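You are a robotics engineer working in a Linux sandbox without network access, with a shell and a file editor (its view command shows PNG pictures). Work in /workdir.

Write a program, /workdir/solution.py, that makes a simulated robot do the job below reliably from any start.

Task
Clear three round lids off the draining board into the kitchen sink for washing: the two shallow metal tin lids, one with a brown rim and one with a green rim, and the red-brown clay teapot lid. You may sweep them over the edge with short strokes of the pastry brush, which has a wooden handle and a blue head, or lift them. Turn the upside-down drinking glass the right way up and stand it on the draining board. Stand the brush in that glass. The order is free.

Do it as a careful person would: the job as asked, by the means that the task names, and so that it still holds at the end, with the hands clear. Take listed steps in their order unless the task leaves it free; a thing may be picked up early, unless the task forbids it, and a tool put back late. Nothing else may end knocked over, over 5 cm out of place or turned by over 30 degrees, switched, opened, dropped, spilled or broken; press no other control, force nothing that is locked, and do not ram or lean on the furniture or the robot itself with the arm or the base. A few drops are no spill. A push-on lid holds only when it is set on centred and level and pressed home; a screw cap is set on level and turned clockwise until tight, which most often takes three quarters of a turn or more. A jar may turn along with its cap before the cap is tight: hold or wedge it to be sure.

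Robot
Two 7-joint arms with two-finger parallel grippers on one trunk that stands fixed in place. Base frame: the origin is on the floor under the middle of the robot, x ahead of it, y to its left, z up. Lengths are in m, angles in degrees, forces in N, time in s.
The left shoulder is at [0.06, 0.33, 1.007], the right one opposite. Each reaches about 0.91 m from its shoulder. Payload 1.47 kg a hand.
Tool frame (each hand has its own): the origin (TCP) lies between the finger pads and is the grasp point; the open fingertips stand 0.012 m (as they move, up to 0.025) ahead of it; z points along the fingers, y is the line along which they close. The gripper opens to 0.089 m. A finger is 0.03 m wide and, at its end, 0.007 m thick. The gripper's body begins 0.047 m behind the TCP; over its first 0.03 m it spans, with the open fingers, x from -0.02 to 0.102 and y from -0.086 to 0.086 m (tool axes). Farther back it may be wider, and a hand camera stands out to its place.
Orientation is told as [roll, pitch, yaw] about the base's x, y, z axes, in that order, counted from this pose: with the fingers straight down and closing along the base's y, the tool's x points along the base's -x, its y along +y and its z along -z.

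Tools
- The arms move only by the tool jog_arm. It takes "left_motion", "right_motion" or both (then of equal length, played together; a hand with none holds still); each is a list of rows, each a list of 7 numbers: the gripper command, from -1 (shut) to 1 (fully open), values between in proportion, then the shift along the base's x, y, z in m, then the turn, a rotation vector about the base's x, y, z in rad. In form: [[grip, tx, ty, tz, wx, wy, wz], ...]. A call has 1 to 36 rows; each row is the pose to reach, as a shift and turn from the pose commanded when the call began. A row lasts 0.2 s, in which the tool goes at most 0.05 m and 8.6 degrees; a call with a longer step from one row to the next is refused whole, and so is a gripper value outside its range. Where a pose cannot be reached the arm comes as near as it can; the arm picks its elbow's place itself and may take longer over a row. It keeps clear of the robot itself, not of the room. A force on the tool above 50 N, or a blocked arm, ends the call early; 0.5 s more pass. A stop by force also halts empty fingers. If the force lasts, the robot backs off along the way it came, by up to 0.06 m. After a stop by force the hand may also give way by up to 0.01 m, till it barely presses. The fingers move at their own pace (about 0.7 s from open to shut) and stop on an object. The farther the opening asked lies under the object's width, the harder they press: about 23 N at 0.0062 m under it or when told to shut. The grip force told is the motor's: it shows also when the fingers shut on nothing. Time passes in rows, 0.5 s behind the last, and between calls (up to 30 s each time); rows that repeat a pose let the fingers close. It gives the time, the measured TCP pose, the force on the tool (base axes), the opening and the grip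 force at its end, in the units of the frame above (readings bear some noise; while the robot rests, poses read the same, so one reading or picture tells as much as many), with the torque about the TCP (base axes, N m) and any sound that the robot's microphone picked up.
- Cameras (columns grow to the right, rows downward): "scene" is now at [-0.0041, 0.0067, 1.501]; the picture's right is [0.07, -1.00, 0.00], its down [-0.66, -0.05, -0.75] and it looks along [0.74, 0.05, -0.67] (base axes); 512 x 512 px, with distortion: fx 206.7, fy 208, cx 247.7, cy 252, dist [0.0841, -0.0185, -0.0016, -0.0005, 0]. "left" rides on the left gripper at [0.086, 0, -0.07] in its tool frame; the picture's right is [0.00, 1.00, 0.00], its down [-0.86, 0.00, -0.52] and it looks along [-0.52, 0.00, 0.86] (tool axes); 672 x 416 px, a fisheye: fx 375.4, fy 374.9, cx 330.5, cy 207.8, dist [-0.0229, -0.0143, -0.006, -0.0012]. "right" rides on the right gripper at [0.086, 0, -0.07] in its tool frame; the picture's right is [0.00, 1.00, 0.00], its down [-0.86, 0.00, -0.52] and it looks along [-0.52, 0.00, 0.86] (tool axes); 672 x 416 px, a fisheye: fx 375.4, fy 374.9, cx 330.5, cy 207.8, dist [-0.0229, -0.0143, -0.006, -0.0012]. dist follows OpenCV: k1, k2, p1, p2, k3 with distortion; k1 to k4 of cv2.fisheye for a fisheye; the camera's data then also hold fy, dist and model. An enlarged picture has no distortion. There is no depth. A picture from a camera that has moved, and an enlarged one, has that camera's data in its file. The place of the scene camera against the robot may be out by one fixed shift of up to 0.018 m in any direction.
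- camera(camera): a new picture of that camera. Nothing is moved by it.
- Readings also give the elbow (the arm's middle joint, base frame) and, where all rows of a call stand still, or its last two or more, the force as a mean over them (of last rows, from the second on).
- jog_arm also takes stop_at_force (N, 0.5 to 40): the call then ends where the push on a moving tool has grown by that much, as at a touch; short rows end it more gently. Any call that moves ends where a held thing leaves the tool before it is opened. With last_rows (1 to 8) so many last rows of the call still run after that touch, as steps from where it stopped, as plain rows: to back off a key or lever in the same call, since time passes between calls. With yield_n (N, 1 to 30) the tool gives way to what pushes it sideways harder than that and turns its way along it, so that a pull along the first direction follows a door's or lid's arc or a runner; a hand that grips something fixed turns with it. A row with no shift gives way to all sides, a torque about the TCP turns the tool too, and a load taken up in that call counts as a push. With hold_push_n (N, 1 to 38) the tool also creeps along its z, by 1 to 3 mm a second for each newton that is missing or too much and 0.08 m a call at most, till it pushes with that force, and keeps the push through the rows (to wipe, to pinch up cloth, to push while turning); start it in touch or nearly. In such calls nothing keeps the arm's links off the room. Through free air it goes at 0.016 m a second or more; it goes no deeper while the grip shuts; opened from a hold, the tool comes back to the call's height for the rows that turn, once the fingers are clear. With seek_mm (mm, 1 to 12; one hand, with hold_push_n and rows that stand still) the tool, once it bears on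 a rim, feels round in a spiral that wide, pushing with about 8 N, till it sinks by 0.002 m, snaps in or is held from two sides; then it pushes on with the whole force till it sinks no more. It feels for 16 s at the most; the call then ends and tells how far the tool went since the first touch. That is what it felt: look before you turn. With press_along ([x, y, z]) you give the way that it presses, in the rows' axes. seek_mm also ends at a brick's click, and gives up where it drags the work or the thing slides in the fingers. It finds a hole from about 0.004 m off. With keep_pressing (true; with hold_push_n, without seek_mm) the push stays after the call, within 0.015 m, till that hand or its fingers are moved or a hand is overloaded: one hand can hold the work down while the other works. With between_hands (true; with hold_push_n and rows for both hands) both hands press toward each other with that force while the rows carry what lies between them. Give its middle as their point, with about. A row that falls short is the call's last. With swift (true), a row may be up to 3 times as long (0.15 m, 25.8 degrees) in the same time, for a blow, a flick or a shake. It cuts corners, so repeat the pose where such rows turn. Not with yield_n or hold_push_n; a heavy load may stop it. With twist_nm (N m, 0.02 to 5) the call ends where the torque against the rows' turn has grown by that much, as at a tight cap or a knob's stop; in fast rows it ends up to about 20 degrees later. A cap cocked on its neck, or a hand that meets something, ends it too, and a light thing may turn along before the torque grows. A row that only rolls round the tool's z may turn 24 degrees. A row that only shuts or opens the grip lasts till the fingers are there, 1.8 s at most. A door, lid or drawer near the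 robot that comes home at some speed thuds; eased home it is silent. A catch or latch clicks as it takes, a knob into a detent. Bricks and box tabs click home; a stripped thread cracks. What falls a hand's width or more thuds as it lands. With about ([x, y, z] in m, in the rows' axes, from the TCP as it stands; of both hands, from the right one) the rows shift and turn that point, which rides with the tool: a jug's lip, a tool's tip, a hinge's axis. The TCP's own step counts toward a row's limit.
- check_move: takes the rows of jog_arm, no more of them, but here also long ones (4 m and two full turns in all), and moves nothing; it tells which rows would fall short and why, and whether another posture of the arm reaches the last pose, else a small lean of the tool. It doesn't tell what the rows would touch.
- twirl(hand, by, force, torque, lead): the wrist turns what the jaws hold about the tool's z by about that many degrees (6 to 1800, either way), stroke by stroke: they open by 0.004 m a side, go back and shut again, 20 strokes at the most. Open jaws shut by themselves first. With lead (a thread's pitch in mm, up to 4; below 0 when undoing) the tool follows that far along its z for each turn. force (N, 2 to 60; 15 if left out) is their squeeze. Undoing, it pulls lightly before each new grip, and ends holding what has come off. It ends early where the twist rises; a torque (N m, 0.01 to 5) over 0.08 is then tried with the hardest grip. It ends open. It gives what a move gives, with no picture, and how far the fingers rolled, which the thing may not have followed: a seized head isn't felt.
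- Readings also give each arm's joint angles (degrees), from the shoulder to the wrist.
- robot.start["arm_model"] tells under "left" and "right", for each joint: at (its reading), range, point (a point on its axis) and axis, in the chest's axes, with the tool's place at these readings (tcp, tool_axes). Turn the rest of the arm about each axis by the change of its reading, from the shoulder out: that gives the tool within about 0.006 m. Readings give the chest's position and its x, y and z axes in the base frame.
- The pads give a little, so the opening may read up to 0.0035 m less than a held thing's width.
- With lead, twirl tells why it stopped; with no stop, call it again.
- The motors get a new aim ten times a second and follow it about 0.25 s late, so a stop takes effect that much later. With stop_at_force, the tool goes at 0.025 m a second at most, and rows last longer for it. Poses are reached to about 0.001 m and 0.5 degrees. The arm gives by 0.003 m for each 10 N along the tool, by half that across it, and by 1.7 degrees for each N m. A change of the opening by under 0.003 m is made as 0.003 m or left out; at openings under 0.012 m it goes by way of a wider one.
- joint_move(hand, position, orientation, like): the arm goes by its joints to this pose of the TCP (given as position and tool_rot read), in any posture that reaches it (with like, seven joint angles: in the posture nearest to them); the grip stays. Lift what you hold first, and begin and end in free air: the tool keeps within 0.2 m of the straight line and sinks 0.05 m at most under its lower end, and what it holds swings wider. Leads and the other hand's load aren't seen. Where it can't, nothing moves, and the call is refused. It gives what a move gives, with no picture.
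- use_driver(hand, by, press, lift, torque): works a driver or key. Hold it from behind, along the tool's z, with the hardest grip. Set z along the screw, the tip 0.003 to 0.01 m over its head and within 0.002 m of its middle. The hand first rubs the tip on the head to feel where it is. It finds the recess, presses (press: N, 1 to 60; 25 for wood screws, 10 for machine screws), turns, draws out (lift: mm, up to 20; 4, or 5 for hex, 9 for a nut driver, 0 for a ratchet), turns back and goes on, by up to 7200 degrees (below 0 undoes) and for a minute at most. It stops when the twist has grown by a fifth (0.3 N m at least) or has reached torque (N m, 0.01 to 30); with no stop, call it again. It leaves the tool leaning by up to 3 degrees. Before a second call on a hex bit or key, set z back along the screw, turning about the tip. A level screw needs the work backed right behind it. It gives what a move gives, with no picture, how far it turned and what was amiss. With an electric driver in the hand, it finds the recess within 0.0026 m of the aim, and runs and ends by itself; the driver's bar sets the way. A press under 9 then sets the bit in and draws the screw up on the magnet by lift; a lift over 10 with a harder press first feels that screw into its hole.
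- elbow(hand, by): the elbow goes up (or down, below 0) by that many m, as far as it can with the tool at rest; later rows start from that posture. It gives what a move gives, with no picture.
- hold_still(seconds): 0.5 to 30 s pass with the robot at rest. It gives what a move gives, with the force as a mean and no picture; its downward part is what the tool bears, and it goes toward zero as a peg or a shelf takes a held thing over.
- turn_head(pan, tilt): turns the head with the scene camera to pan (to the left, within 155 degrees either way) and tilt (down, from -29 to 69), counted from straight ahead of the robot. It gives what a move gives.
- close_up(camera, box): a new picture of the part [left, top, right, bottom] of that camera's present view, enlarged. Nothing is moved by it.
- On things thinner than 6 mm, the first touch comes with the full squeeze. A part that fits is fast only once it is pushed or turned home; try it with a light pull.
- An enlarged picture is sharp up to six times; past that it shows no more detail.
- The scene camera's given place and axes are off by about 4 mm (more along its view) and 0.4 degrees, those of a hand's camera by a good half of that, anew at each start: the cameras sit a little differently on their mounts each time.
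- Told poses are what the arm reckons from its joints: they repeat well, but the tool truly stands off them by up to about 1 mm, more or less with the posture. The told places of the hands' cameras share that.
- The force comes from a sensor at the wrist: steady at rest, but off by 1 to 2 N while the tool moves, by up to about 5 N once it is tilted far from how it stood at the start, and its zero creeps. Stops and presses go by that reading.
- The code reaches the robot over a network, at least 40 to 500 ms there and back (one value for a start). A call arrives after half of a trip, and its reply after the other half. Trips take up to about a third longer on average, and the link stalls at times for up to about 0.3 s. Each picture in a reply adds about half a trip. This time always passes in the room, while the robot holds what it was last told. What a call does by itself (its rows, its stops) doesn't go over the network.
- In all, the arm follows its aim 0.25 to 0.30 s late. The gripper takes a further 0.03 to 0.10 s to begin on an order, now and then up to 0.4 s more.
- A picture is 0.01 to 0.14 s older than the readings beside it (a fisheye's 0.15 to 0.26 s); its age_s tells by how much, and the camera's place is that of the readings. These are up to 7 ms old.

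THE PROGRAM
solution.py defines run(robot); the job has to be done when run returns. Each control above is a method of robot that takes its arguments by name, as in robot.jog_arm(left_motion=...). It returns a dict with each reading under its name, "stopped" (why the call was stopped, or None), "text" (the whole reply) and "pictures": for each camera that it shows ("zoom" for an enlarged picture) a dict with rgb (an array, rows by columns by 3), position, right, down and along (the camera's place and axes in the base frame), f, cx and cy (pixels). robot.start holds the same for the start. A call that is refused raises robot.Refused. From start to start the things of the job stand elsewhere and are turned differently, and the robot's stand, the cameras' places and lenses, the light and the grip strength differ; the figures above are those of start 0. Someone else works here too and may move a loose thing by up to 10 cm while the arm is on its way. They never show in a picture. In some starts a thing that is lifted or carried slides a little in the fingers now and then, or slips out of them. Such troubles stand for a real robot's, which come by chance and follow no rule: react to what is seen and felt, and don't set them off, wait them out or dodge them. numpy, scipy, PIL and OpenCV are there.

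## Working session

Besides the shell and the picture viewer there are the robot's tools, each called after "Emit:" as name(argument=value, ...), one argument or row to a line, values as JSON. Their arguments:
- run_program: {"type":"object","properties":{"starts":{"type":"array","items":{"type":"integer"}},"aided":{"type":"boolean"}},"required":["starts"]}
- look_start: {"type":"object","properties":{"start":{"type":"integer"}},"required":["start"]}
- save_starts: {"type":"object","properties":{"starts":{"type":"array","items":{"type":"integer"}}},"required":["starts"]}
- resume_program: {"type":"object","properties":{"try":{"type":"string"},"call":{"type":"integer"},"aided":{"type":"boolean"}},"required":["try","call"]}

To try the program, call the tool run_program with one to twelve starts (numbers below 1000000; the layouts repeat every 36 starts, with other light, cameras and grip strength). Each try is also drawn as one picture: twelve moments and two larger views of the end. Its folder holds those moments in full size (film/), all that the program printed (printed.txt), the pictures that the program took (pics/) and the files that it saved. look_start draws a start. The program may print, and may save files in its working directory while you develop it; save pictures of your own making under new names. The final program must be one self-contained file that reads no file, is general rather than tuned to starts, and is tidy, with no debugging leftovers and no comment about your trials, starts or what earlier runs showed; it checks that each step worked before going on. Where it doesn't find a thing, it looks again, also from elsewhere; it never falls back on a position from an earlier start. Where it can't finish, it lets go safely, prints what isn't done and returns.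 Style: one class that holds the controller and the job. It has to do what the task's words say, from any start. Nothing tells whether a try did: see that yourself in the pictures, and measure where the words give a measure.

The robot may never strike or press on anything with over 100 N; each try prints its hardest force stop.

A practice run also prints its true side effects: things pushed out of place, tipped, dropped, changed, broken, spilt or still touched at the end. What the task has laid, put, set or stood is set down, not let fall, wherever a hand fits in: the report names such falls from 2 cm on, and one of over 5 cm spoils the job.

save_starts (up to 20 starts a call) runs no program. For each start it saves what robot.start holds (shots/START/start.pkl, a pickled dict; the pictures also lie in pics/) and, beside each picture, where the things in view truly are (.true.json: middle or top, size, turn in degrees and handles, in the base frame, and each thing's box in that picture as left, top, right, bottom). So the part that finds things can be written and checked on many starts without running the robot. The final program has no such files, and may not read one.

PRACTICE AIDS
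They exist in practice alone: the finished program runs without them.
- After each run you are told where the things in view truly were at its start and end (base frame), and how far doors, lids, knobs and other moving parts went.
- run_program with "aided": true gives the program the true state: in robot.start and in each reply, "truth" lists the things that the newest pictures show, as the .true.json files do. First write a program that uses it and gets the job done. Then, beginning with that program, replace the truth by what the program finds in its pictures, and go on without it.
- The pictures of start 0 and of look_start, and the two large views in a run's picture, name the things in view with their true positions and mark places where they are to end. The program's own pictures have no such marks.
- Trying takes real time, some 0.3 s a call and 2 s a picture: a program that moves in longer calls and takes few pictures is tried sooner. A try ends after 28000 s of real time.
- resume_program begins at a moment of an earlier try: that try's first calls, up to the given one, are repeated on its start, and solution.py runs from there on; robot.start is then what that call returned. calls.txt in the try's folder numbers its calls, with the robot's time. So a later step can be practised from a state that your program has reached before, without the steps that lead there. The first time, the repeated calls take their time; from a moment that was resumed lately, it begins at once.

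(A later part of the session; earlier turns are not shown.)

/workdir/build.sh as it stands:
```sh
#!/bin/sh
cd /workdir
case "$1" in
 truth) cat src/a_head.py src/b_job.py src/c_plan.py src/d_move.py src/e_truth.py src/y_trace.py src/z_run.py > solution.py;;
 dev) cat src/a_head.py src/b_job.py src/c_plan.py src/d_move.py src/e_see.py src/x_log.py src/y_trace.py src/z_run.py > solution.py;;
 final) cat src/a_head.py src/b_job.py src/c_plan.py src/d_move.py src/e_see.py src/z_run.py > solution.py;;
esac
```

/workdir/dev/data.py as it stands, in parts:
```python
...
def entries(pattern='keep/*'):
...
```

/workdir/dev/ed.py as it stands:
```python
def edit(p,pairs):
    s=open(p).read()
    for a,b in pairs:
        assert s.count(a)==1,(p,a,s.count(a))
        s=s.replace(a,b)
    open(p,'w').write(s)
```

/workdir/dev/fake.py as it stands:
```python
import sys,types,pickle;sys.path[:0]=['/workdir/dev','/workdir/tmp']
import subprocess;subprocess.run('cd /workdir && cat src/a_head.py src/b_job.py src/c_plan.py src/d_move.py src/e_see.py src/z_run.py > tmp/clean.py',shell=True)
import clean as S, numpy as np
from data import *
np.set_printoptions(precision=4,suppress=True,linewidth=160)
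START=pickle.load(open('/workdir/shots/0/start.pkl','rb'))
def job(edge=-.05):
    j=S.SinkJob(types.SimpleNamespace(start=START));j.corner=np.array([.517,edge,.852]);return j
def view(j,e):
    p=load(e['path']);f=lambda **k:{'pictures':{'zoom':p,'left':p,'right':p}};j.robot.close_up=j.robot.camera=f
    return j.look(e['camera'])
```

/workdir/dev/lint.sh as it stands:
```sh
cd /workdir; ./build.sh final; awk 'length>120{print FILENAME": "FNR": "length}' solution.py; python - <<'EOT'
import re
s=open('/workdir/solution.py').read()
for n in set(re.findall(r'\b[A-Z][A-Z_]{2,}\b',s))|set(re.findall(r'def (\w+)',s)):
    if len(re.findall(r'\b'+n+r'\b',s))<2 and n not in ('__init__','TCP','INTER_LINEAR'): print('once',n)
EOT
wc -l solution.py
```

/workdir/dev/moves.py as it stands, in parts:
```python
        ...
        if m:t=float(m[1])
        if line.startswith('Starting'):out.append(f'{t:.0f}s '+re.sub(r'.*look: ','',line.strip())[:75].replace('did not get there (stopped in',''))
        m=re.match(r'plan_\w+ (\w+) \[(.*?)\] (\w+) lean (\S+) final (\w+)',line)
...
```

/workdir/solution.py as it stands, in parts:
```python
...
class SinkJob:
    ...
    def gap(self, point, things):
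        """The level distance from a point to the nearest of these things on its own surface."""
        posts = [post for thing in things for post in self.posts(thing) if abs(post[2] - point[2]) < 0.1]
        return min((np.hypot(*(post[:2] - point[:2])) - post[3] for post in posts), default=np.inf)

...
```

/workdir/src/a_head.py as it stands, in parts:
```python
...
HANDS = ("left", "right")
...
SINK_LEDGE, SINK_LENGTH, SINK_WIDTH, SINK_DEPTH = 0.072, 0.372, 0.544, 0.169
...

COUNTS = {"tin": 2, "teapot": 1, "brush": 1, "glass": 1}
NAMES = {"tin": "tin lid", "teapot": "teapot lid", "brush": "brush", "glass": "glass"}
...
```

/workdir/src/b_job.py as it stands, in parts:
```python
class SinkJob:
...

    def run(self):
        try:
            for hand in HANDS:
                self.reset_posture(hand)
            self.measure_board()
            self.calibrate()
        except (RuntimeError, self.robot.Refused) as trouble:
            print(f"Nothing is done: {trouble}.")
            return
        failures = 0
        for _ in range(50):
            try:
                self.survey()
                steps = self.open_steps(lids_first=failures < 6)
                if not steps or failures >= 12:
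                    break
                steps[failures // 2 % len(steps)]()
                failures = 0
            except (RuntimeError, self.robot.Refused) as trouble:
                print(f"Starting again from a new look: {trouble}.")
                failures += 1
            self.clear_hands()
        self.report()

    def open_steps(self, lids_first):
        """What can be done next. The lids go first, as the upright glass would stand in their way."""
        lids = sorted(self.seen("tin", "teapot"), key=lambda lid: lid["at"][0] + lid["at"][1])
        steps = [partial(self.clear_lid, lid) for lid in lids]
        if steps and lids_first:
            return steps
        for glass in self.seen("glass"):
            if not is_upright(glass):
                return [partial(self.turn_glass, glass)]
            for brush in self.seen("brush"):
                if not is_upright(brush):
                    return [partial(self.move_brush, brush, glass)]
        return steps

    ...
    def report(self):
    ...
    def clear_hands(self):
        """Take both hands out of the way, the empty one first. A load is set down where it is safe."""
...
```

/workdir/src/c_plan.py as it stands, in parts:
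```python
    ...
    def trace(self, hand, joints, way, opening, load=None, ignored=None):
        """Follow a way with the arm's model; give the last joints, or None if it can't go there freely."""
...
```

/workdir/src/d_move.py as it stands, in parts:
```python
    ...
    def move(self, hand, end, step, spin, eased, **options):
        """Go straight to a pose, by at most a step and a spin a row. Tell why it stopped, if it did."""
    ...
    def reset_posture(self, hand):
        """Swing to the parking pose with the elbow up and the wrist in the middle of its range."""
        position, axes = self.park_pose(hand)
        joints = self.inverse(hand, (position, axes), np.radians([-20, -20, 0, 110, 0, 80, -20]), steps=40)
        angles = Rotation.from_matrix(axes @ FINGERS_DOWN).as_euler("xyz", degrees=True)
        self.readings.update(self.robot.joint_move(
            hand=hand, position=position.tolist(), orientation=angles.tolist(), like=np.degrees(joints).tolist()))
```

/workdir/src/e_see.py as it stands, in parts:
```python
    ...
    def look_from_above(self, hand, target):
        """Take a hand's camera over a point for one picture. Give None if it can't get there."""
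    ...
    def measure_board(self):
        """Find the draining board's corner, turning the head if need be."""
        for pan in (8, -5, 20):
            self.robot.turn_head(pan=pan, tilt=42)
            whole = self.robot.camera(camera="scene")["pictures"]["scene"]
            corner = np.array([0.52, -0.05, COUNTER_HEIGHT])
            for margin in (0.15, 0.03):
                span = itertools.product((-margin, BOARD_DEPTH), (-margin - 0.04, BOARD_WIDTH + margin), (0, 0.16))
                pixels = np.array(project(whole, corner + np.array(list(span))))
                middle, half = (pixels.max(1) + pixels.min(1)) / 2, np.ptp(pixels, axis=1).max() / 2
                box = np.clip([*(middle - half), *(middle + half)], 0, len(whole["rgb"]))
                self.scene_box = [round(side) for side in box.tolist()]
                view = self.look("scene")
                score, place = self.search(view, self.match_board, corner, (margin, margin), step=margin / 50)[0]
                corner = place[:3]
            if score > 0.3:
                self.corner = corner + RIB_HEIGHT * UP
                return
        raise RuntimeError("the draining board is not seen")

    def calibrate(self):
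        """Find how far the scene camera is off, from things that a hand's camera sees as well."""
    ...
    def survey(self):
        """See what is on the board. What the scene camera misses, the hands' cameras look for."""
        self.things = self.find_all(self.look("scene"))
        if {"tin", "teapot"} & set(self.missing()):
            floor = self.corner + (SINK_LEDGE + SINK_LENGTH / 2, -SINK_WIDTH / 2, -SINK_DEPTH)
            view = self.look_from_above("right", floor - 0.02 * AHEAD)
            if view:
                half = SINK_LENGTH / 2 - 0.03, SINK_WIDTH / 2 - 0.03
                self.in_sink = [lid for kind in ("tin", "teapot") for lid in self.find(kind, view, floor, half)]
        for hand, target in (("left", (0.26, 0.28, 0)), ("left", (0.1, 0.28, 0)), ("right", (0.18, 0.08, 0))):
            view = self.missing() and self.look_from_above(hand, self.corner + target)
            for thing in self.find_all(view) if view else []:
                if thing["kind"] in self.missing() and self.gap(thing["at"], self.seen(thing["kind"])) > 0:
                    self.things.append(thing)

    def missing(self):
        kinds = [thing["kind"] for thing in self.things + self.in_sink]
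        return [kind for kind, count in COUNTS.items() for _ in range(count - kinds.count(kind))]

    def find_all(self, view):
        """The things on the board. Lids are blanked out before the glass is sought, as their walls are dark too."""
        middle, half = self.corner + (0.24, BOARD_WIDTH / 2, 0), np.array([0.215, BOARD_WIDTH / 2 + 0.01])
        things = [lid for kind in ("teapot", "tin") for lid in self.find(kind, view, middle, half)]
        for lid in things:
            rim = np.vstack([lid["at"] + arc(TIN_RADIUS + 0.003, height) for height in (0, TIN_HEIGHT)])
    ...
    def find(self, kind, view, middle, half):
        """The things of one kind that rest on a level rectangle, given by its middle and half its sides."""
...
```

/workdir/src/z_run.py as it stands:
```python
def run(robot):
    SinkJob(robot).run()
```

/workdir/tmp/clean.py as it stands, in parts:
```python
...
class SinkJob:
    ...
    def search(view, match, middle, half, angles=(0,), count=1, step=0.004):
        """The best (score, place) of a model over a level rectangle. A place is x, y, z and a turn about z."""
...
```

```bash
cd /workdir && cat > tmp/e.py <<'EOF'
import sys;sys.path.insert(0,'dev')
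from ed import edit
s=open('src/b_job.py').read()
edit('src/b_job.py',[(s[s.index('    def run(self):'):s.index('    def open_steps')],'''    def run(self):
        failures = 0
        for _ in range(MOST_ROUNDS):
            try:
                if self.corner is None:
                    self.get_ready()
                self.survey()
                steps = self.open_steps(lids_first=failures < MOST_FAILURES // 2)
                if not steps:
                    break
                steps[failures // 2 % len(steps)]()
                failures = 0
            except (RuntimeError, self.robot.Refused) as trouble:
                print(f"A step went wrong: {trouble}.")
                failures += 1
            self.clear_hands()
            if failures == MOST_FAILURES:
                break
        self.report()

    def get_ready(self):
        for hand in HANDS:
            self.reset_posture(hand)
        self.measure_board()
        self.calibrate()

''')])
edit('src/a_head.py',[('''COUNTS = {''','''MOST_ROUNDS, MOST_FAILURES = 50, 12  # The failures are counted in a row.
COUNTS = {''')])
edit('src/d_move.py',[('''        self.readings.update(self.robot.joint_move(
            hand=hand, position=position.tolist(), orientation=angles.tolist(), like=np.degrees(joints).tolist()))
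''','''        try:
            self.readings.update(self.robot.joint_move(
                hand=hand, position=position.tolist(), orientation=angles.tolist(), like=np.degrees(joints).tolist()))
        except self.robot.Refused:
            self.move(hand, (position, axes), 0.045, 8, True)
''')])
s=open('src/e_see.py').read()
edit('src/e_see.py',[(s[s.index('            if view:\n                half = SINK'):s.index('    def missing(self)')],'''            half = SINK_LENGTH / 2 - 0.03, SINK_WIDTH / 2 - 0.03
            if view:
                self.add_missing(self.in_sink, self.find("tin", view, floor, half))
                self.add_missing(self.in_sink, self.find("teapot", view, floor, half))
        for hand, target in (("left", (0.26, 0.28, 0)), ("left", (0.1, 0.28, 0)), ("right", (0.18, 0.08, 0))):
            view = self.missing() and self.look_from_above(hand, self.corner + target)
            if view:
                self.add_missing(self.things, self.find_all(view))

    def add_missing(self, known, found):
        """Add those of the found things that were missing to a list of known ones."""
        for thing in found:
            alike = [other for other in known if other["kind"] == thing["kind"]]
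            if thing["kind"] in self.missing() and self.gap(thing["at"], alike) > 0:
                known.append(thing)

'''),
('''        """Find the draining board's corner, turning the head if need be."""''','''        """Search the counter ahead for the draining board's corner, turning the head if need be."""''')])
EOF
python tmp/e.py && sed -i "s/line.startswith('Starting')/line.startswith(('Starting','A step'))/; s/r'.\*look: '/r'.*(look|wrong): '/" dev/moves.py && sh dev/lint.sh && sed -n '150,375p' solution.py
```

```text
1039 solution.py
def agreement(contrasts, clear):
    """The mean of each row of contrasts, where those well over a clear one count as 1."""
    return np.nan_to_num(np.tanh(contrasts / clear)).mean(1)


class SinkJob:
    """The controller and the job.

    A pose is (position, axes). A thing is a dict with its "kind" and the point "at" which
    it rests. The brush and the glass also have an "axis", toward the head or the mouth, and
    the upturned glass has the direction in which its ten-sided base is "narrow".
    A step that goes wrong raises RuntimeError, and the next round starts from a new look.
    """

    def __init__(self, robot):
        self.robot = robot
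        self.readings = dict(robot.start)
        self.arms = {hand: self.arm_model(hand) for hand in HANDS}
        self.opening = {hand: FULL_OPENING for hand in HANDS}
        self.held = {hand: None for hand in HANDS}
        self.way_back = {hand: [] for hand in HANDS}  # To where the load can be set down.
        self.scene_box = None
        self.scene_error = np.zeros(3)
        self.corner = None  # The board's front corner on the sink's side.
        self.things = []
        self.in_sink = []

    # ---------------------------------------------------------------- the job

    def run(self):
        failures = 0
        for _ in range(MOST_ROUNDS):
            try:
                if self.corner is None:
                    self.get_ready()
                self.survey()
                steps = self.open_steps(lids_first=failures < MOST_FAILURES // 2)
                if not steps:
                    break
                steps[failures // 2 % len(steps)]()
                failures = 0
            except (RuntimeError, self.robot.Refused) as trouble:
                print(f"A step went wrong: {trouble}.")
                failures += 1
            self.clear_hands()
            if failures == MOST_FAILURES:
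                break
        self.report()

    def get_ready(self):
        for hand in HANDS:
            self.reset_posture(hand)
        self.measure_board()
        self.calibrate()

    def open_steps(self, lids_first):
        """What can be done next. The lids go first, as the upright glass would stand in their way."""
        lids = sorted(self.seen("tin", "teapot"), key=lambda lid: lid["at"][0] + lid["at"][1])
        steps = [partial(self.clear_lid, lid) for lid in lids]
        if steps and lids_first:
            return steps
        for glass in self.seen("glass"):
            if not is_upright(glass):
                return [partial(self.turn_glass, glass)]
            for brush in self.seen("brush"):
                if not is_upright(brush):
                    return [partial(self.move_brush, brush, glass)]
        return steps

    def seen(self, *kinds):
        return [thing for thing in self.things if thing["kind"] in kinds]

    def report(self):
        undone = [f"a {NAMES[kind]} was not found" for kind in self.missing()]
        undone += [f"a {NAMES[lid['kind']]} is still on the board" for lid in self.seen("tin", "teapot")]
        undone += ["the glass is not upright" for glass in self.seen("glass") if not is_upright(glass)]
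        undone += ["the brush is not in the glass" for brush in self.seen("brush") if not is_upright(brush)]
        if undone:
            print(f"Not done: {'; '.join(undone)}.")
        else:
            print("Done: the lids are in the sink and the brush stands in the upright glass.")

    def clear_lid(self, lid):
        """Lift a lid into the sink or, if it lies too far off for that, nearer to the sink."""
        hand, grip, way, aim = self.go_to(lid, self.plan_lid)
        self.close_on(hand, lid["kind"])
        self.carry(hand, way)
        self.set_down(hand)
        if aim == "sink":
            found = self.find_near(lid["kind"], self.look(hand), self.load_position(grip, lid, way[-1]), 0.05)
            if found is None:
                raise RuntimeError(f"the {NAMES[lid['kind']]} is not seen in the sink")
            self.in_sink.append(found)

    def turn_glass(self, glass):
        """The left hand takes the glass by its base and turns it over. The right sets it down by its mouth."""
        _, grip, way, _ = self.go_to(glass, self.plan_glass)
        self.close_on("left", "glass")
        self.carry("left", way, spin=5)
        position, tool = self.pose("left")
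        axes = tool @ grip["in_glass"][1].T
        height = GLASS_HEIGHT - 0.016
        mouth = position + axes @ (height * UP - grip["in_glass"][0]), axes @ pointing(180, 25)
        self.set_opening("right", FULL_OPENING)
        self.glide("right", shifted(mouth, -0.07 * mouth[1][:, 2]))
        self.glide("right", shifted(mouth, -0.045 * mouth[1][:, 2]))
        self.check_hold("left")
        if self.feel("right", mouth, 4, step=0.004) > 0.015:
            raise RuntimeError("the right hand met the glass too early")
        self.close_on("right", "glass")
        spot = self.glass_spot(glass)
        over_spot = spot + (height + 0.035) * UP, pointing(self.bearing("right", spot), 25)
        self.way_back["right"] = [over_spot]
        self.release("left")
        self.glide("left", shifted(self.pose("left"), 0.12 * LEFT + 0.01 * UP), step=0.02)
        self.check_hold("right")
        self.glide("left", self.park_pose("left"))
        self.glide("right", over_spot, step=0.03, spin=4)
        self.set_down("right")

    def move_brush(self, brush, glass):
        """Stand the brush in the glass or, if that can't be done from where it lies, bring it to a better place."""
        hand, grip, way, aim = self.go_to(brush, partial(self.plan_brush, glass=glass))
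        if aim == "pull":
            self.feel(hand, way[0], 6, step=0.005)
            self.glide(hand, shifted(self.pose(hand), 0.05 * UP + 0.015 * AHEAD), step=0.02)
            return
        self.close_on(hand, "brush")
        self.carry(hand, way, spin=5)
        if aim == "glass":
            self.stand_brush(hand, grip, brush, glass)
        else:
            self.set_down(hand)

    def stand_brush(self, hand, grip, brush, glass):
        """Lower the hanging brush to the glass's floor, lean it toward the rim and let go."""
        view = self.look("scene")
        glass = self.find_near("glass", view, glass["at"], 0.13)
        if glass is None or not is_upright(glass):
            raise RuntimeError("the upright glass is not seen under the brush")
        position, axes = grip["pose"]
        middle, along = axes.T @ (brush["at"] + BRUSH_HEIGHT / 2 * UP - position), axes.T @ brush["axis"]
        grip_point = middle - (middle @ along) * along
        tip = self.tip_in_hand(view, hand, grip_point, middle + BRUSH_LENGTH / 2 * along)
        axes = self.pose(hand)[1]
        away = heading(azimuth(axes[:, 2]))
        bottom = glass["at"] + GLASS_FLOOR * UP - 0.004 * away - axes @ tip, axes
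        self.carry(hand, [shifted(bottom, (GLASS_HEIGHT + 0.005) * UP)])
        short = self.feel(hand, shifted(bottom, -0.015 * UP), 3, step=0.004)
        if not 0 < short < 0.04:
            raise RuntimeError("the brush did not meet the glass's floor")
        if self.find_near("glass", self.look("scene"), glass["at"], 0.02) is None:
            raise RuntimeError("the glass is no longer seen round the brush")
        pivot = self.pose(hand)[0] + axes @ tip + 0.005 * UP
        leaning = turn(np.cross(UP, away), 14) @ axes
        self.feel(hand, (pivot - leaning @ tip, leaning), 4, step=0.004)
        self.release(hand, 0.06)
        self.glide(hand, shifted(self.pose(hand), -0.07 * away + 0.02 * UP), step=0.02)

    def go_to(self, thing, planner):
        """Go to a thing, look at it again until it is where it was thought, and lower the open fingers to it."""
        kind, hand, settled = thing["kind"], None, False
        for _ in range(5):
            last_hand = hand
            hand, grip, way, aim = planner(thing)
            if last_hand not in (None, hand):
                self.park(last_hand)
            self.set_opening(hand, OPENING[kind])
            for pose in grip["approach"]:
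                self.glide(hand, pose)
            if settled:
                break
            found = self.find_again(hand, thing)
            settled = np.linalg.norm(found["at"] - thing["at"]) < 0.012
            thing.update(found)
        else:
            raise RuntimeError(f"the {NAMES[kind]} does not stay in one place")
        if kind == "glass":
            self.glide(hand, shifted(grip["pose"], -0.075 * grip["pose"][1][:, 2]), step=0.02)
            short = self.feel(hand, grip["pose"], 4, step=0.005)
        else:
            self.glide(hand, shifted(grip["pose"], 0.03 * UP), step=0.02)
            short = self.feel(hand, shifted(grip["pose"], -0.004 * UP), 3, step=0.003) - 0.004
        if short > 0.005:
            raise RuntimeError(f"the fingers met something above the {NAMES[kind]}")
        if kind != "glass":
            self.glide(hand, shifted(grip["pose"], (max(short, -0.001) + grip["ease"]) * UP))
        return hand, grip, way, aim

    def carry(self, hand, way, spin=7):
        for pose in way:
            self.glide(hand, pose, step=0.03, spin=spin)
            self.way_back[hand].insert(0, pose)

    def set_down(self, hand):
        """Lower what the hand holds until it bears on something, let go and draw back."""
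        if not self.feel(hand, shifted(self.pose(hand), -0.07 * UP), 3.5):
            raise RuntimeError("nothing was felt to set the load on")
        kind = self.held[hand]
        self.release(hand)
        if kind == "glass":
            self.back_off(hand, 0.06)
        self.glide(hand, shifted(self.pose(hand), 0.07 * UP), step=0.025)

    def clear_hands(self):
        """Take both hands out of the way, the empty one first. A load is set down where it is safe."""
        for hand in sorted(HANDS, key=self.is_loaded):
            try:
                if self.is_loaded(hand):
                    for pose in self.way_back[hand]:
                        self.move(hand, pose, 0.03, 5, True)
                    self.move(hand, shifted(self.pose(hand), -0.1 * UP), 0.003, 2, False, stop_at_force=3.5)
                if self.held[hand]:
                    self.release(hand)
                self.park(hand)
            except self.robot.Refused as refusal:
                print(f"The {hand} hand could not be cleared: {refusal}")

    # ---------------------------------------------------------------- planning
    # A plan is (hand, grip, way, aim): the poses of the way lead from the grip to what the aim names.

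    def plan_lid(self, lid):
        """A plan that takes a lid into the sink or, failing that, to a spot on the board beside it."""
        grips = self.tin_grips if lid["kind"] == "tin" else self.teapot_grips
        sink = [self.corner + (0.205, -0.272 + side, -SINK_DEPTH) for side in (-0.115, 0, 0.115, -0.19, 0.19)]
        board = [self.corner + (x, y, 0) for y in (0.09, 0.14, 0.2) for x in (0.1, 0.15, 0.2)]
```

```bash
cd /workdir && python - <<'EOF'
import re,glob,numpy as np
for f in sorted(glob.glob('runs/*/trace.txt')):
    P=[];ev=[]
    for line in open(f):
        m=re.match(r'plan_glass glass \[(.*?)\]',line)
        if m:
            p=np.array(m[1].split(),float)[:2]
            if P and np.linalg.norm(p-P[-1])>.025: ev.append(f'moved {(p-P[-1]).round(2)}')
            P.append(p);ev.append('plan')
        elif re.search(r'(missed|above|early|longer|close by).*glass|glass.*(close by|longer)',line): ev.append(line.strip()[-45:])
    if any(e!='plan' for e in ev): print(f.split('/')[1],ev[:9])
EOF
```

```text
009_start15 ['plan', 'plan', 'moved [ 0.03 -0.12]', 'plan', 'plan']
009_start16 ['plan', 'plan', 'moved [ 0.02 -0.02]', 'plan', 'plan', 'moved [-0.1  -0.05]', 'plan', 'plan']
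009_start17 ['plan', 'plan', 'moved [ 0.01 -0.05]', 'plan', 'plan', 'moved [-0.16 -0.03]', 'plan', 'plan']
009_start18 ['plan', 'plan', 'plan', 'plan', 'moved [0.05 0.1 ]', 'plan', 'plan']
009_start20 ['plan', 'plan', 'moved [-0.01 -0.11]', 'plan', 'plan', 'plan', 'plan']
012_start43 ['plan', 'plan', 'moved [-0.19 -0.16]', 'plan', 'ew look: the glass is not seen from close by.', 'plan', 'ew look: the glass is not seen from close by.', 'plan', 'ew look: the glass is not seen from close by.']
016_start53 ['plan', 'ew look: the glass is no longer where it was.', 'moved [ 0.09 -0.05]', 'plan', 'plan']
```

```bash
cd /workdir && for s in 15 20; do echo == $s; grep -v "^  *[0-9.]* [lr] n" runs/009_start$s/trace.txt | cut -c1-150 | head -8; done; awk '/plan_glass/{n++} n>=2 && n<3' runs/009_start15/trace.txt | cut -c1-170 | head -12;  awk '/plan_glass/{n++} n>=2 && n<3' runs/009_start20/trace.txt | cut -c1-170 | head -8; grep -A4 -m1 plan_glass runs/016_start53/trace.txt | cut -c1-150
```

```text
== 15
plan_glass glass [0.83  0.205 0.852] left lean None final True napp 1 nway 3 0.0s
plan_glass glass [0.83  0.205 0.852] left lean None final True napp 1 nway 3 0.0s
plan_glass glass [0.861 0.083 0.852] left lean None final True napp 1 nway 3 0.0s
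plan_glass glass [0.861 0.083 0.852] left lean None final True napp 1 nway 3 0.0s
== 20
plan_glass glass [0.83  0.205 0.852] left lean None final True napp 1 nway 3 0.0s
plan_glass glass [0.83  0.205 0.852] left lean None final True napp 1 nway 3 0.0s
plan_glass glass [0.818 0.098 0.852] left lean None final True napp 1 nway 3 0.0s
plan_glass glass [0.818 0.098 0.852] left lean None final True napp 1 nway 3 0.0s
plan_glass glass [0.833 0.115 0.852] left lean None final True napp 1 nway 3 0.0s
plan_glass glass [0.833 0.115 0.852] left lean None final True napp 1 nway 3 0.0s
drop at share 0.4 [0.6655 0.135  0.9671]
[{'name': 'drinking glass', 'centre': [0.951, 0.113, 0.889], 'size': [0.082, 0.078, 0.1], 'yaw': 21.0, 'tilt': 85, 'foot_top_z': [0.838, 0.939]}]
plan_glass glass [0.83  0.205 0.852] left lean None final True napp 1 nway 3 0.0s
    32.3 l n4 [0.7842, 0.2059, 0.9653] [0.4, 49.9, 180.0] F[-0.6, -0.2, 0.0] T[0.11, -0.04, 0.06] w0.0888 q[10, 30, -4, 98, -48, 5, 54]   
    35.7 l n13 [0.8298, 0.205, 0.9264] [-0.3, 49.9, 180.0] F[-0.1, -0.2, -0.2] T[0.13, -0.02, 0.06] w0.0888 q[9, 42, -4, 85, -46, 5, 52]   
    37.6 l n2 [0.8296, 0.2051, 0.9259] [-0.3, 49.9, 179.9] F[-0.2, -0.4, 0.0] T[0.19, -0.03, 0.06] w0.0728 q[9, 42, -4, 85, -46, 5, 52]   
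    39.0 l n3 [0.83, 0.2047, 0.9762] [0.4, 50.4, -179.4] F[0.0, -0.1, -2.6] T[0.13, -0.04, 0.05] w0.0728 q[6, 37, 2, 85, -42, 10, 46]   
    41.2 l n7 [0.8599, 0.0836, 0.975] [-0.3, 49.7, 173.9] F[-0.1, -0.2, -1.9] T[0.12, 0.02, 0.05] w0.0728 q[13, 51, 8, 62, -38, 21, 39]   
    42.4 l n2 [0.8599, 0.0843, 0.9513] [0.3, 50.2, 173.8] F[-0.4, -0.1, -2.3] T[0.11, -0.04, 0.06] w0.0728 q[12, 52, 8, 64, -42, 18, 43]   
    46.5 l n31 [0.8602, 0.0839, 0.9259] [0.1, 50.2, 173.7] F[0.0, -0.1, 0.2] T[0.17, -0.02, 0.03] w0.0728 q[13, 54, 6, 64, -43, 16, 45] stopped in row 17 (left hand): TOU
    47.9 l n2 [0.8601, 0.0837, 0.926] [0.1, 50.2, 174.2] F[-0.3, -0.1, -0.3] T[0.1, -0.05, 0.04] w0.0888 q[13, 54, 6, 64, -43, 16, 46]   
    49.7 l n5 [0.814, 0.0892, 0.9647] [0.1, 50.2, 174.2] F[-0.1, 0.0, -0.6] T[0.09, -0.05, 0.03] w0.0888 q[15, 41, 3, 80, -46, 13, 51]   
    51.5 l n5 [0.8138, 0.0889, 1.0353] [0.2, 50.2, 174.2] F[0.2, -0.3, -0.2] T[0.13, 0.02, 0.07] w0.0888 q[11, 36, 9, 77, -40, 21, 42]   
    53.2 l n3 [0.8412, 0.0202, 1.0146] [0.1, 50.1, 174.2] F[0.1, 0.0, 0.1] T[0.1, 0.02, 0.03] w0.0888 q[19, 51, 8, 56, -39, 29, 42]   
plan_glass glass [0.83  0.205 0.852] left lean None final True napp 1 nway 3 0.0s
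    29.1 l n4 [0.7844, 0.2064, 0.9648] [0.3, 49.8, -179.8] F[0.1, -0.1, -0.8] T[0.02, -0.09, 0.03] w0.0889 q[10, 30, -4, 98, -48, 5, 54]   
    32.2 l n12 [0.8301, 0.2046, 0.926] [0.3, 50.1, -179.9] F[-0.5, -0.1, -0.6] T[0.0, -0.13, -0.01] w0.0889 q[9, 42, -4, 85, -46, 5, 52]   
    33.6 l n2 [0.8301, 0.2044, 0.9256] [0.4, 50.1, -179.8] F[-0.5, 0.3, -0.8] T[-0.04, -0.1, 0.0] w0.0733 q[9, 42, -4, 85, -46, 5, 52]   
    34.9 l n3 [0.8298, 0.2058, 0.9764] [-0.4, 49.9, 179.6] F[-0.2, -0.4, -2.5] T[0.03, -0.06, 0.04] w0.0733 q[5, 37, 3, 85, -42, 11, 44]   
    36.7 l n6 [0.817, 0.0982, 0.9757] [-0.5, 50.2, -165.4] F[-0.1, 0.0, -2.3] T[0.01, -0.05, 0.0] w0.0733 q[26, 43, -8, 72, -47, 32, 71]   
    37.8 l n2 [0.8177, 0.0981, 0.9506] [0.3, 50.1, -164.9] F[0.0, -0.6, -2.3] T[0.06, -0.02, 0.07] w0.0733 q[27, 45, -9, 73, -48, 30, 74]   
    41.6 l n30 [0.8182, 0.0985, 0.9256] [0.5, 50.1, -164.7] F[-0.3, -0.2, 0.0] T[0.04, -0.11, 0.04] w0.0733 q[28, 47, -11, 73, -50, 27, 77] stopped in row 16 (left hand):
plan_glass glass [0.8361 0.2111 0.852 ] left lean None final True napp 1 nway 3 0.0s
   178.8 l n2 [0.4298, 0.4603, 1.1303] [0.0, 10.1, -179.9] F[0.4, 0.2, 0.5] T[-0.05, 0.08, 0.0] w0.0889 q[-19, -24, -2, 116, 3, 78, -21]   
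   182.7 l n15 [0.7812, 0.2287, 1.0041] [0.1, 49.8, 162.2] F[0.0, -0.5, 0.0] T[-0.06, 0.02, 0.06] w0.0889 q[-4, 26, 15, 100, 23, 6, -33]   
   see 16 left glass []
   185.7 l n3 [0.7374, 0.2428, 1.0423] [0.2, 49.8, 162.3] F[-0.1, -0.4, -0.4] T[-0.09, -0.03, 0.06] w0.0889 q[-9, 15, 19, 109, 27, 8, -36]   
```

```bash
cd /workdir/dev && cat > t_survey.py <<'EOF'
from fake import *
E=[e for e in entries('keep/016_start41')]
k=[i for i,e in enumerate(E) if e['tag']=='look_from_above' and e['camera']=='right'];print(k)
i=k[0];j=job();j.corner=np.array(E[i]['corner']);j.scene_error=np.array(E[i]['error'])
scene,sink=view(j,E[i-1]),view(j,E[i]);j.look=lambda c:dict(scene,light=scene['light'].copy());calls=[]
j.look_from_above=lambda h,t:(calls.append(h),sink)[1]
j.survey();print(calls,[(t['kind'],t['at']) for t in j.in_sink],j.missing());j.report()
j.survey();print(calls,len(j.in_sink))
EOF
python t_survey.py; cd ..; ./build.sh final; grep -n "open(\|import \|print(" solution.py
```

```text
[7]
['right'] [('tin', array([ 0.695 , -0.2858,  0.683 ]))] []
Not done: a teapot lid is still on the board; a tin lid is still on the board; the glass is not upright; the brush is not in the glass.
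['right'] 1
7:import itertools
8:from functools import partial
10:import cv2
11:import numpy as np
12:from scipy.spatial.transform import Rotation
192:                print(f"A step went wrong: {trouble}.")
228:            print(f"Not done: {'; '.join(undone)}.")
230:            print("Done: the lids are in the sink and the brush stands in the upright glass.")
366:                print(f"The {hand} hand could not be cleared: {refusal}")
```

Emit:
run_program(
  starts=[113,151],
)

```text
start 113: the program ran to its end; ended at 334 s after 167 calls; force stops 0; side effects: none; picture: runs/019_start113/film.png
truly, at the start (base frame, m): coffee bean tin lid middle [0.588, 0.049, 0.858], turned -161.0 degrees; kitchen sink middle [0.775, -0.27, 0.746], turned -90.0 degrees; ground coffee tin lid middle [0.623, 0.223, 0.858], turned 47.0 degrees; teapot lid middle [0.759, 0.059, 0.867], turned -13.0 degrees; drinking glass middle [0.83, 0.255, 0.902], turned -90.0 degrees; draining board top [0.66, 0.13, 0.852], turned -90.0 degrees; pastry brush middle [0.605, 0.332, 0.857], turned 6.0 degrees
truly, at the end (base frame, m): coffee bean tin lid middle [0.72, -0.387, 0.689], turned 152.0 degrees; kitchen sink middle [0.775, -0.27, 0.746], turned -90.0 degrees; ground coffee tin lid middle [0.719, -0.159, 0.689], turned 4.0 degrees; teapot lid middle [0.718, -0.274, 0.698], turned -39.0 degrees; drinking glass middle [0.645, 0.123, 0.902], turned -70.0 degrees; draining board top [0.66, 0.13, 0.852], turned -90.0 degrees; pastry brush middle [0.655, 0.09, 0.96], turned 105.0 degrees; microwave door middle [0.631, -0.822, 1.046], turned to 0.0 degrees (shut 0.0, open 95.0); gas stove knob middle [0.59, 0.512, 0.736], turned to 0.0 degrees (shut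 0.0, open 150.0)
truly, parts that move: gas stove knob turns from 0 (shut) to 150 (open) degrees: 0 at the start, 0 to 0 on the way, 0 at the end; microwave door turns from 0 (shut) to 95 (open) degrees: 0 at the start, 0 to 0 on the way, 0 at the end; sink unit cutlery drawer slides from 0 (shut) to 389 (open) mm: 0 at the start, 0 to 0 on the way, 0 at the end; sink unit cupboard left door turns from 0 (shut) to 100 (open) degrees: 0 at the start, 0 to 0 on the way, 0 at the end; cold water tap turns from 0 (shut) to 120 (open) degrees: 0 at the start, 0 to 0 on the way, 0 at the end; hot water tap turns from 0 (shut) to 120 (open) degrees: 0 at the start, 0 to 0 on the way, 0 at the end; sink unit cupboard right door turns from 0 (shut) to 100 (open) degrees: 0 at the start, 0 to 0 on the way, 0 at the end; gas cock turns from 0 (shut) to 90 (open) degrees: 0 at the start, 0 to 0 on the way, 0 at the end
A step went wrong: the left hand missed the teapot lid.
A step went wrong: the left hand no longer holds the tin lid.
Done: the lids are in the sink and the brush stands in the upright glass.

start 151: the program ran to its end; ended at 275 s after 135 calls; force stops 0; side effects: none; picture: runs/019_start151/film.png
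truly, at the start (base frame, m): coffee bean tin lid middle [0.616, 0.043, 0.858], turned -74.0 degrees; kitchen sink middle [0.775, -0.27, 0.746], turned -90.0 degrees; ground coffee tin lid middle [0.703, 0.239, 0.858], turned 31.0 degrees; teapot lid middle [0.584, 0.188, 0.867], turned -170.0 degrees; drinking glass middle [0.83, 0.255, 0.902], turned -90.0 degrees; draining board top [0.66, 0.13, 0.852], turned -90.0 degrees; pastry brush middle [0.605, 0.362, 0.858], turned 171.0 degrees
truly, at the end (base frame, m): coffee bean tin lid middle [0.726, -0.389, 0.689], turned -118.0 degrees; kitchen sink middle [0.775, -0.27, 0.746], turned -90.0 degrees; ground coffee tin lid middle [0.726, -0.158, 0.689], turned -22.0 degrees; teapot lid middle [0.725, -0.273, 0.698], turned 150.0 degrees; drinking glass middle [0.654, 0.129, 0.902], turned -71.0 degrees; draining board top [0.66, 0.13, 0.852], turned -90.0 degrees; pastry brush middle [0.669, 0.1, 0.956], turned 117.0 degrees; microwave door middle [0.631, -0.822, 1.046], turned to 0.0 degrees (shut 0.0, open 95.0); gas stove knob middle [0.59, 0.512, 0.736], turned to 0.0 degrees (shut 0.0, open 150.0)
truly, parts that move: gas stove knob turns from 0 (shut) to 150 (open) degrees: 0 at the start, 0 to 0 on the way, 0 at the end; microwave door turns from 0 (shut) to 95 (open) degrees: 0 at the start, 0 to 0 on the way, 0 at the end; sink unit cutlery drawer slides from 0 (shut) to 389 (open) mm: 0 at the start, 0 to 0 on the way, 0 at the end; cold water tap turns from 0 (shut) to 120 (open) degrees: 0 at the start, 0 to 0 on the way, 0 at the end; hot water tap turns from 0 (shut) to 120 (open) degrees: 0 at the start, 0 to 0 on the way, 0 at the end; sink unit cupboard right door turns from 0 (shut)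 to 100 (open) degrees: 0 at the start, 0 to 0 on the way, 0 at the end; sink unit cupboard left door turns from 0 (shut) to 100 (open) degrees: 0 at the start, 0 to 0 on the way, 0 at the end; gas cock turns from 0 (shut) to 90 (open) degrees: 0 at the start, 0 to 0 on the way, 0 at the end
Done: the lids are in the sink and the brush stands in the upright glass.
```

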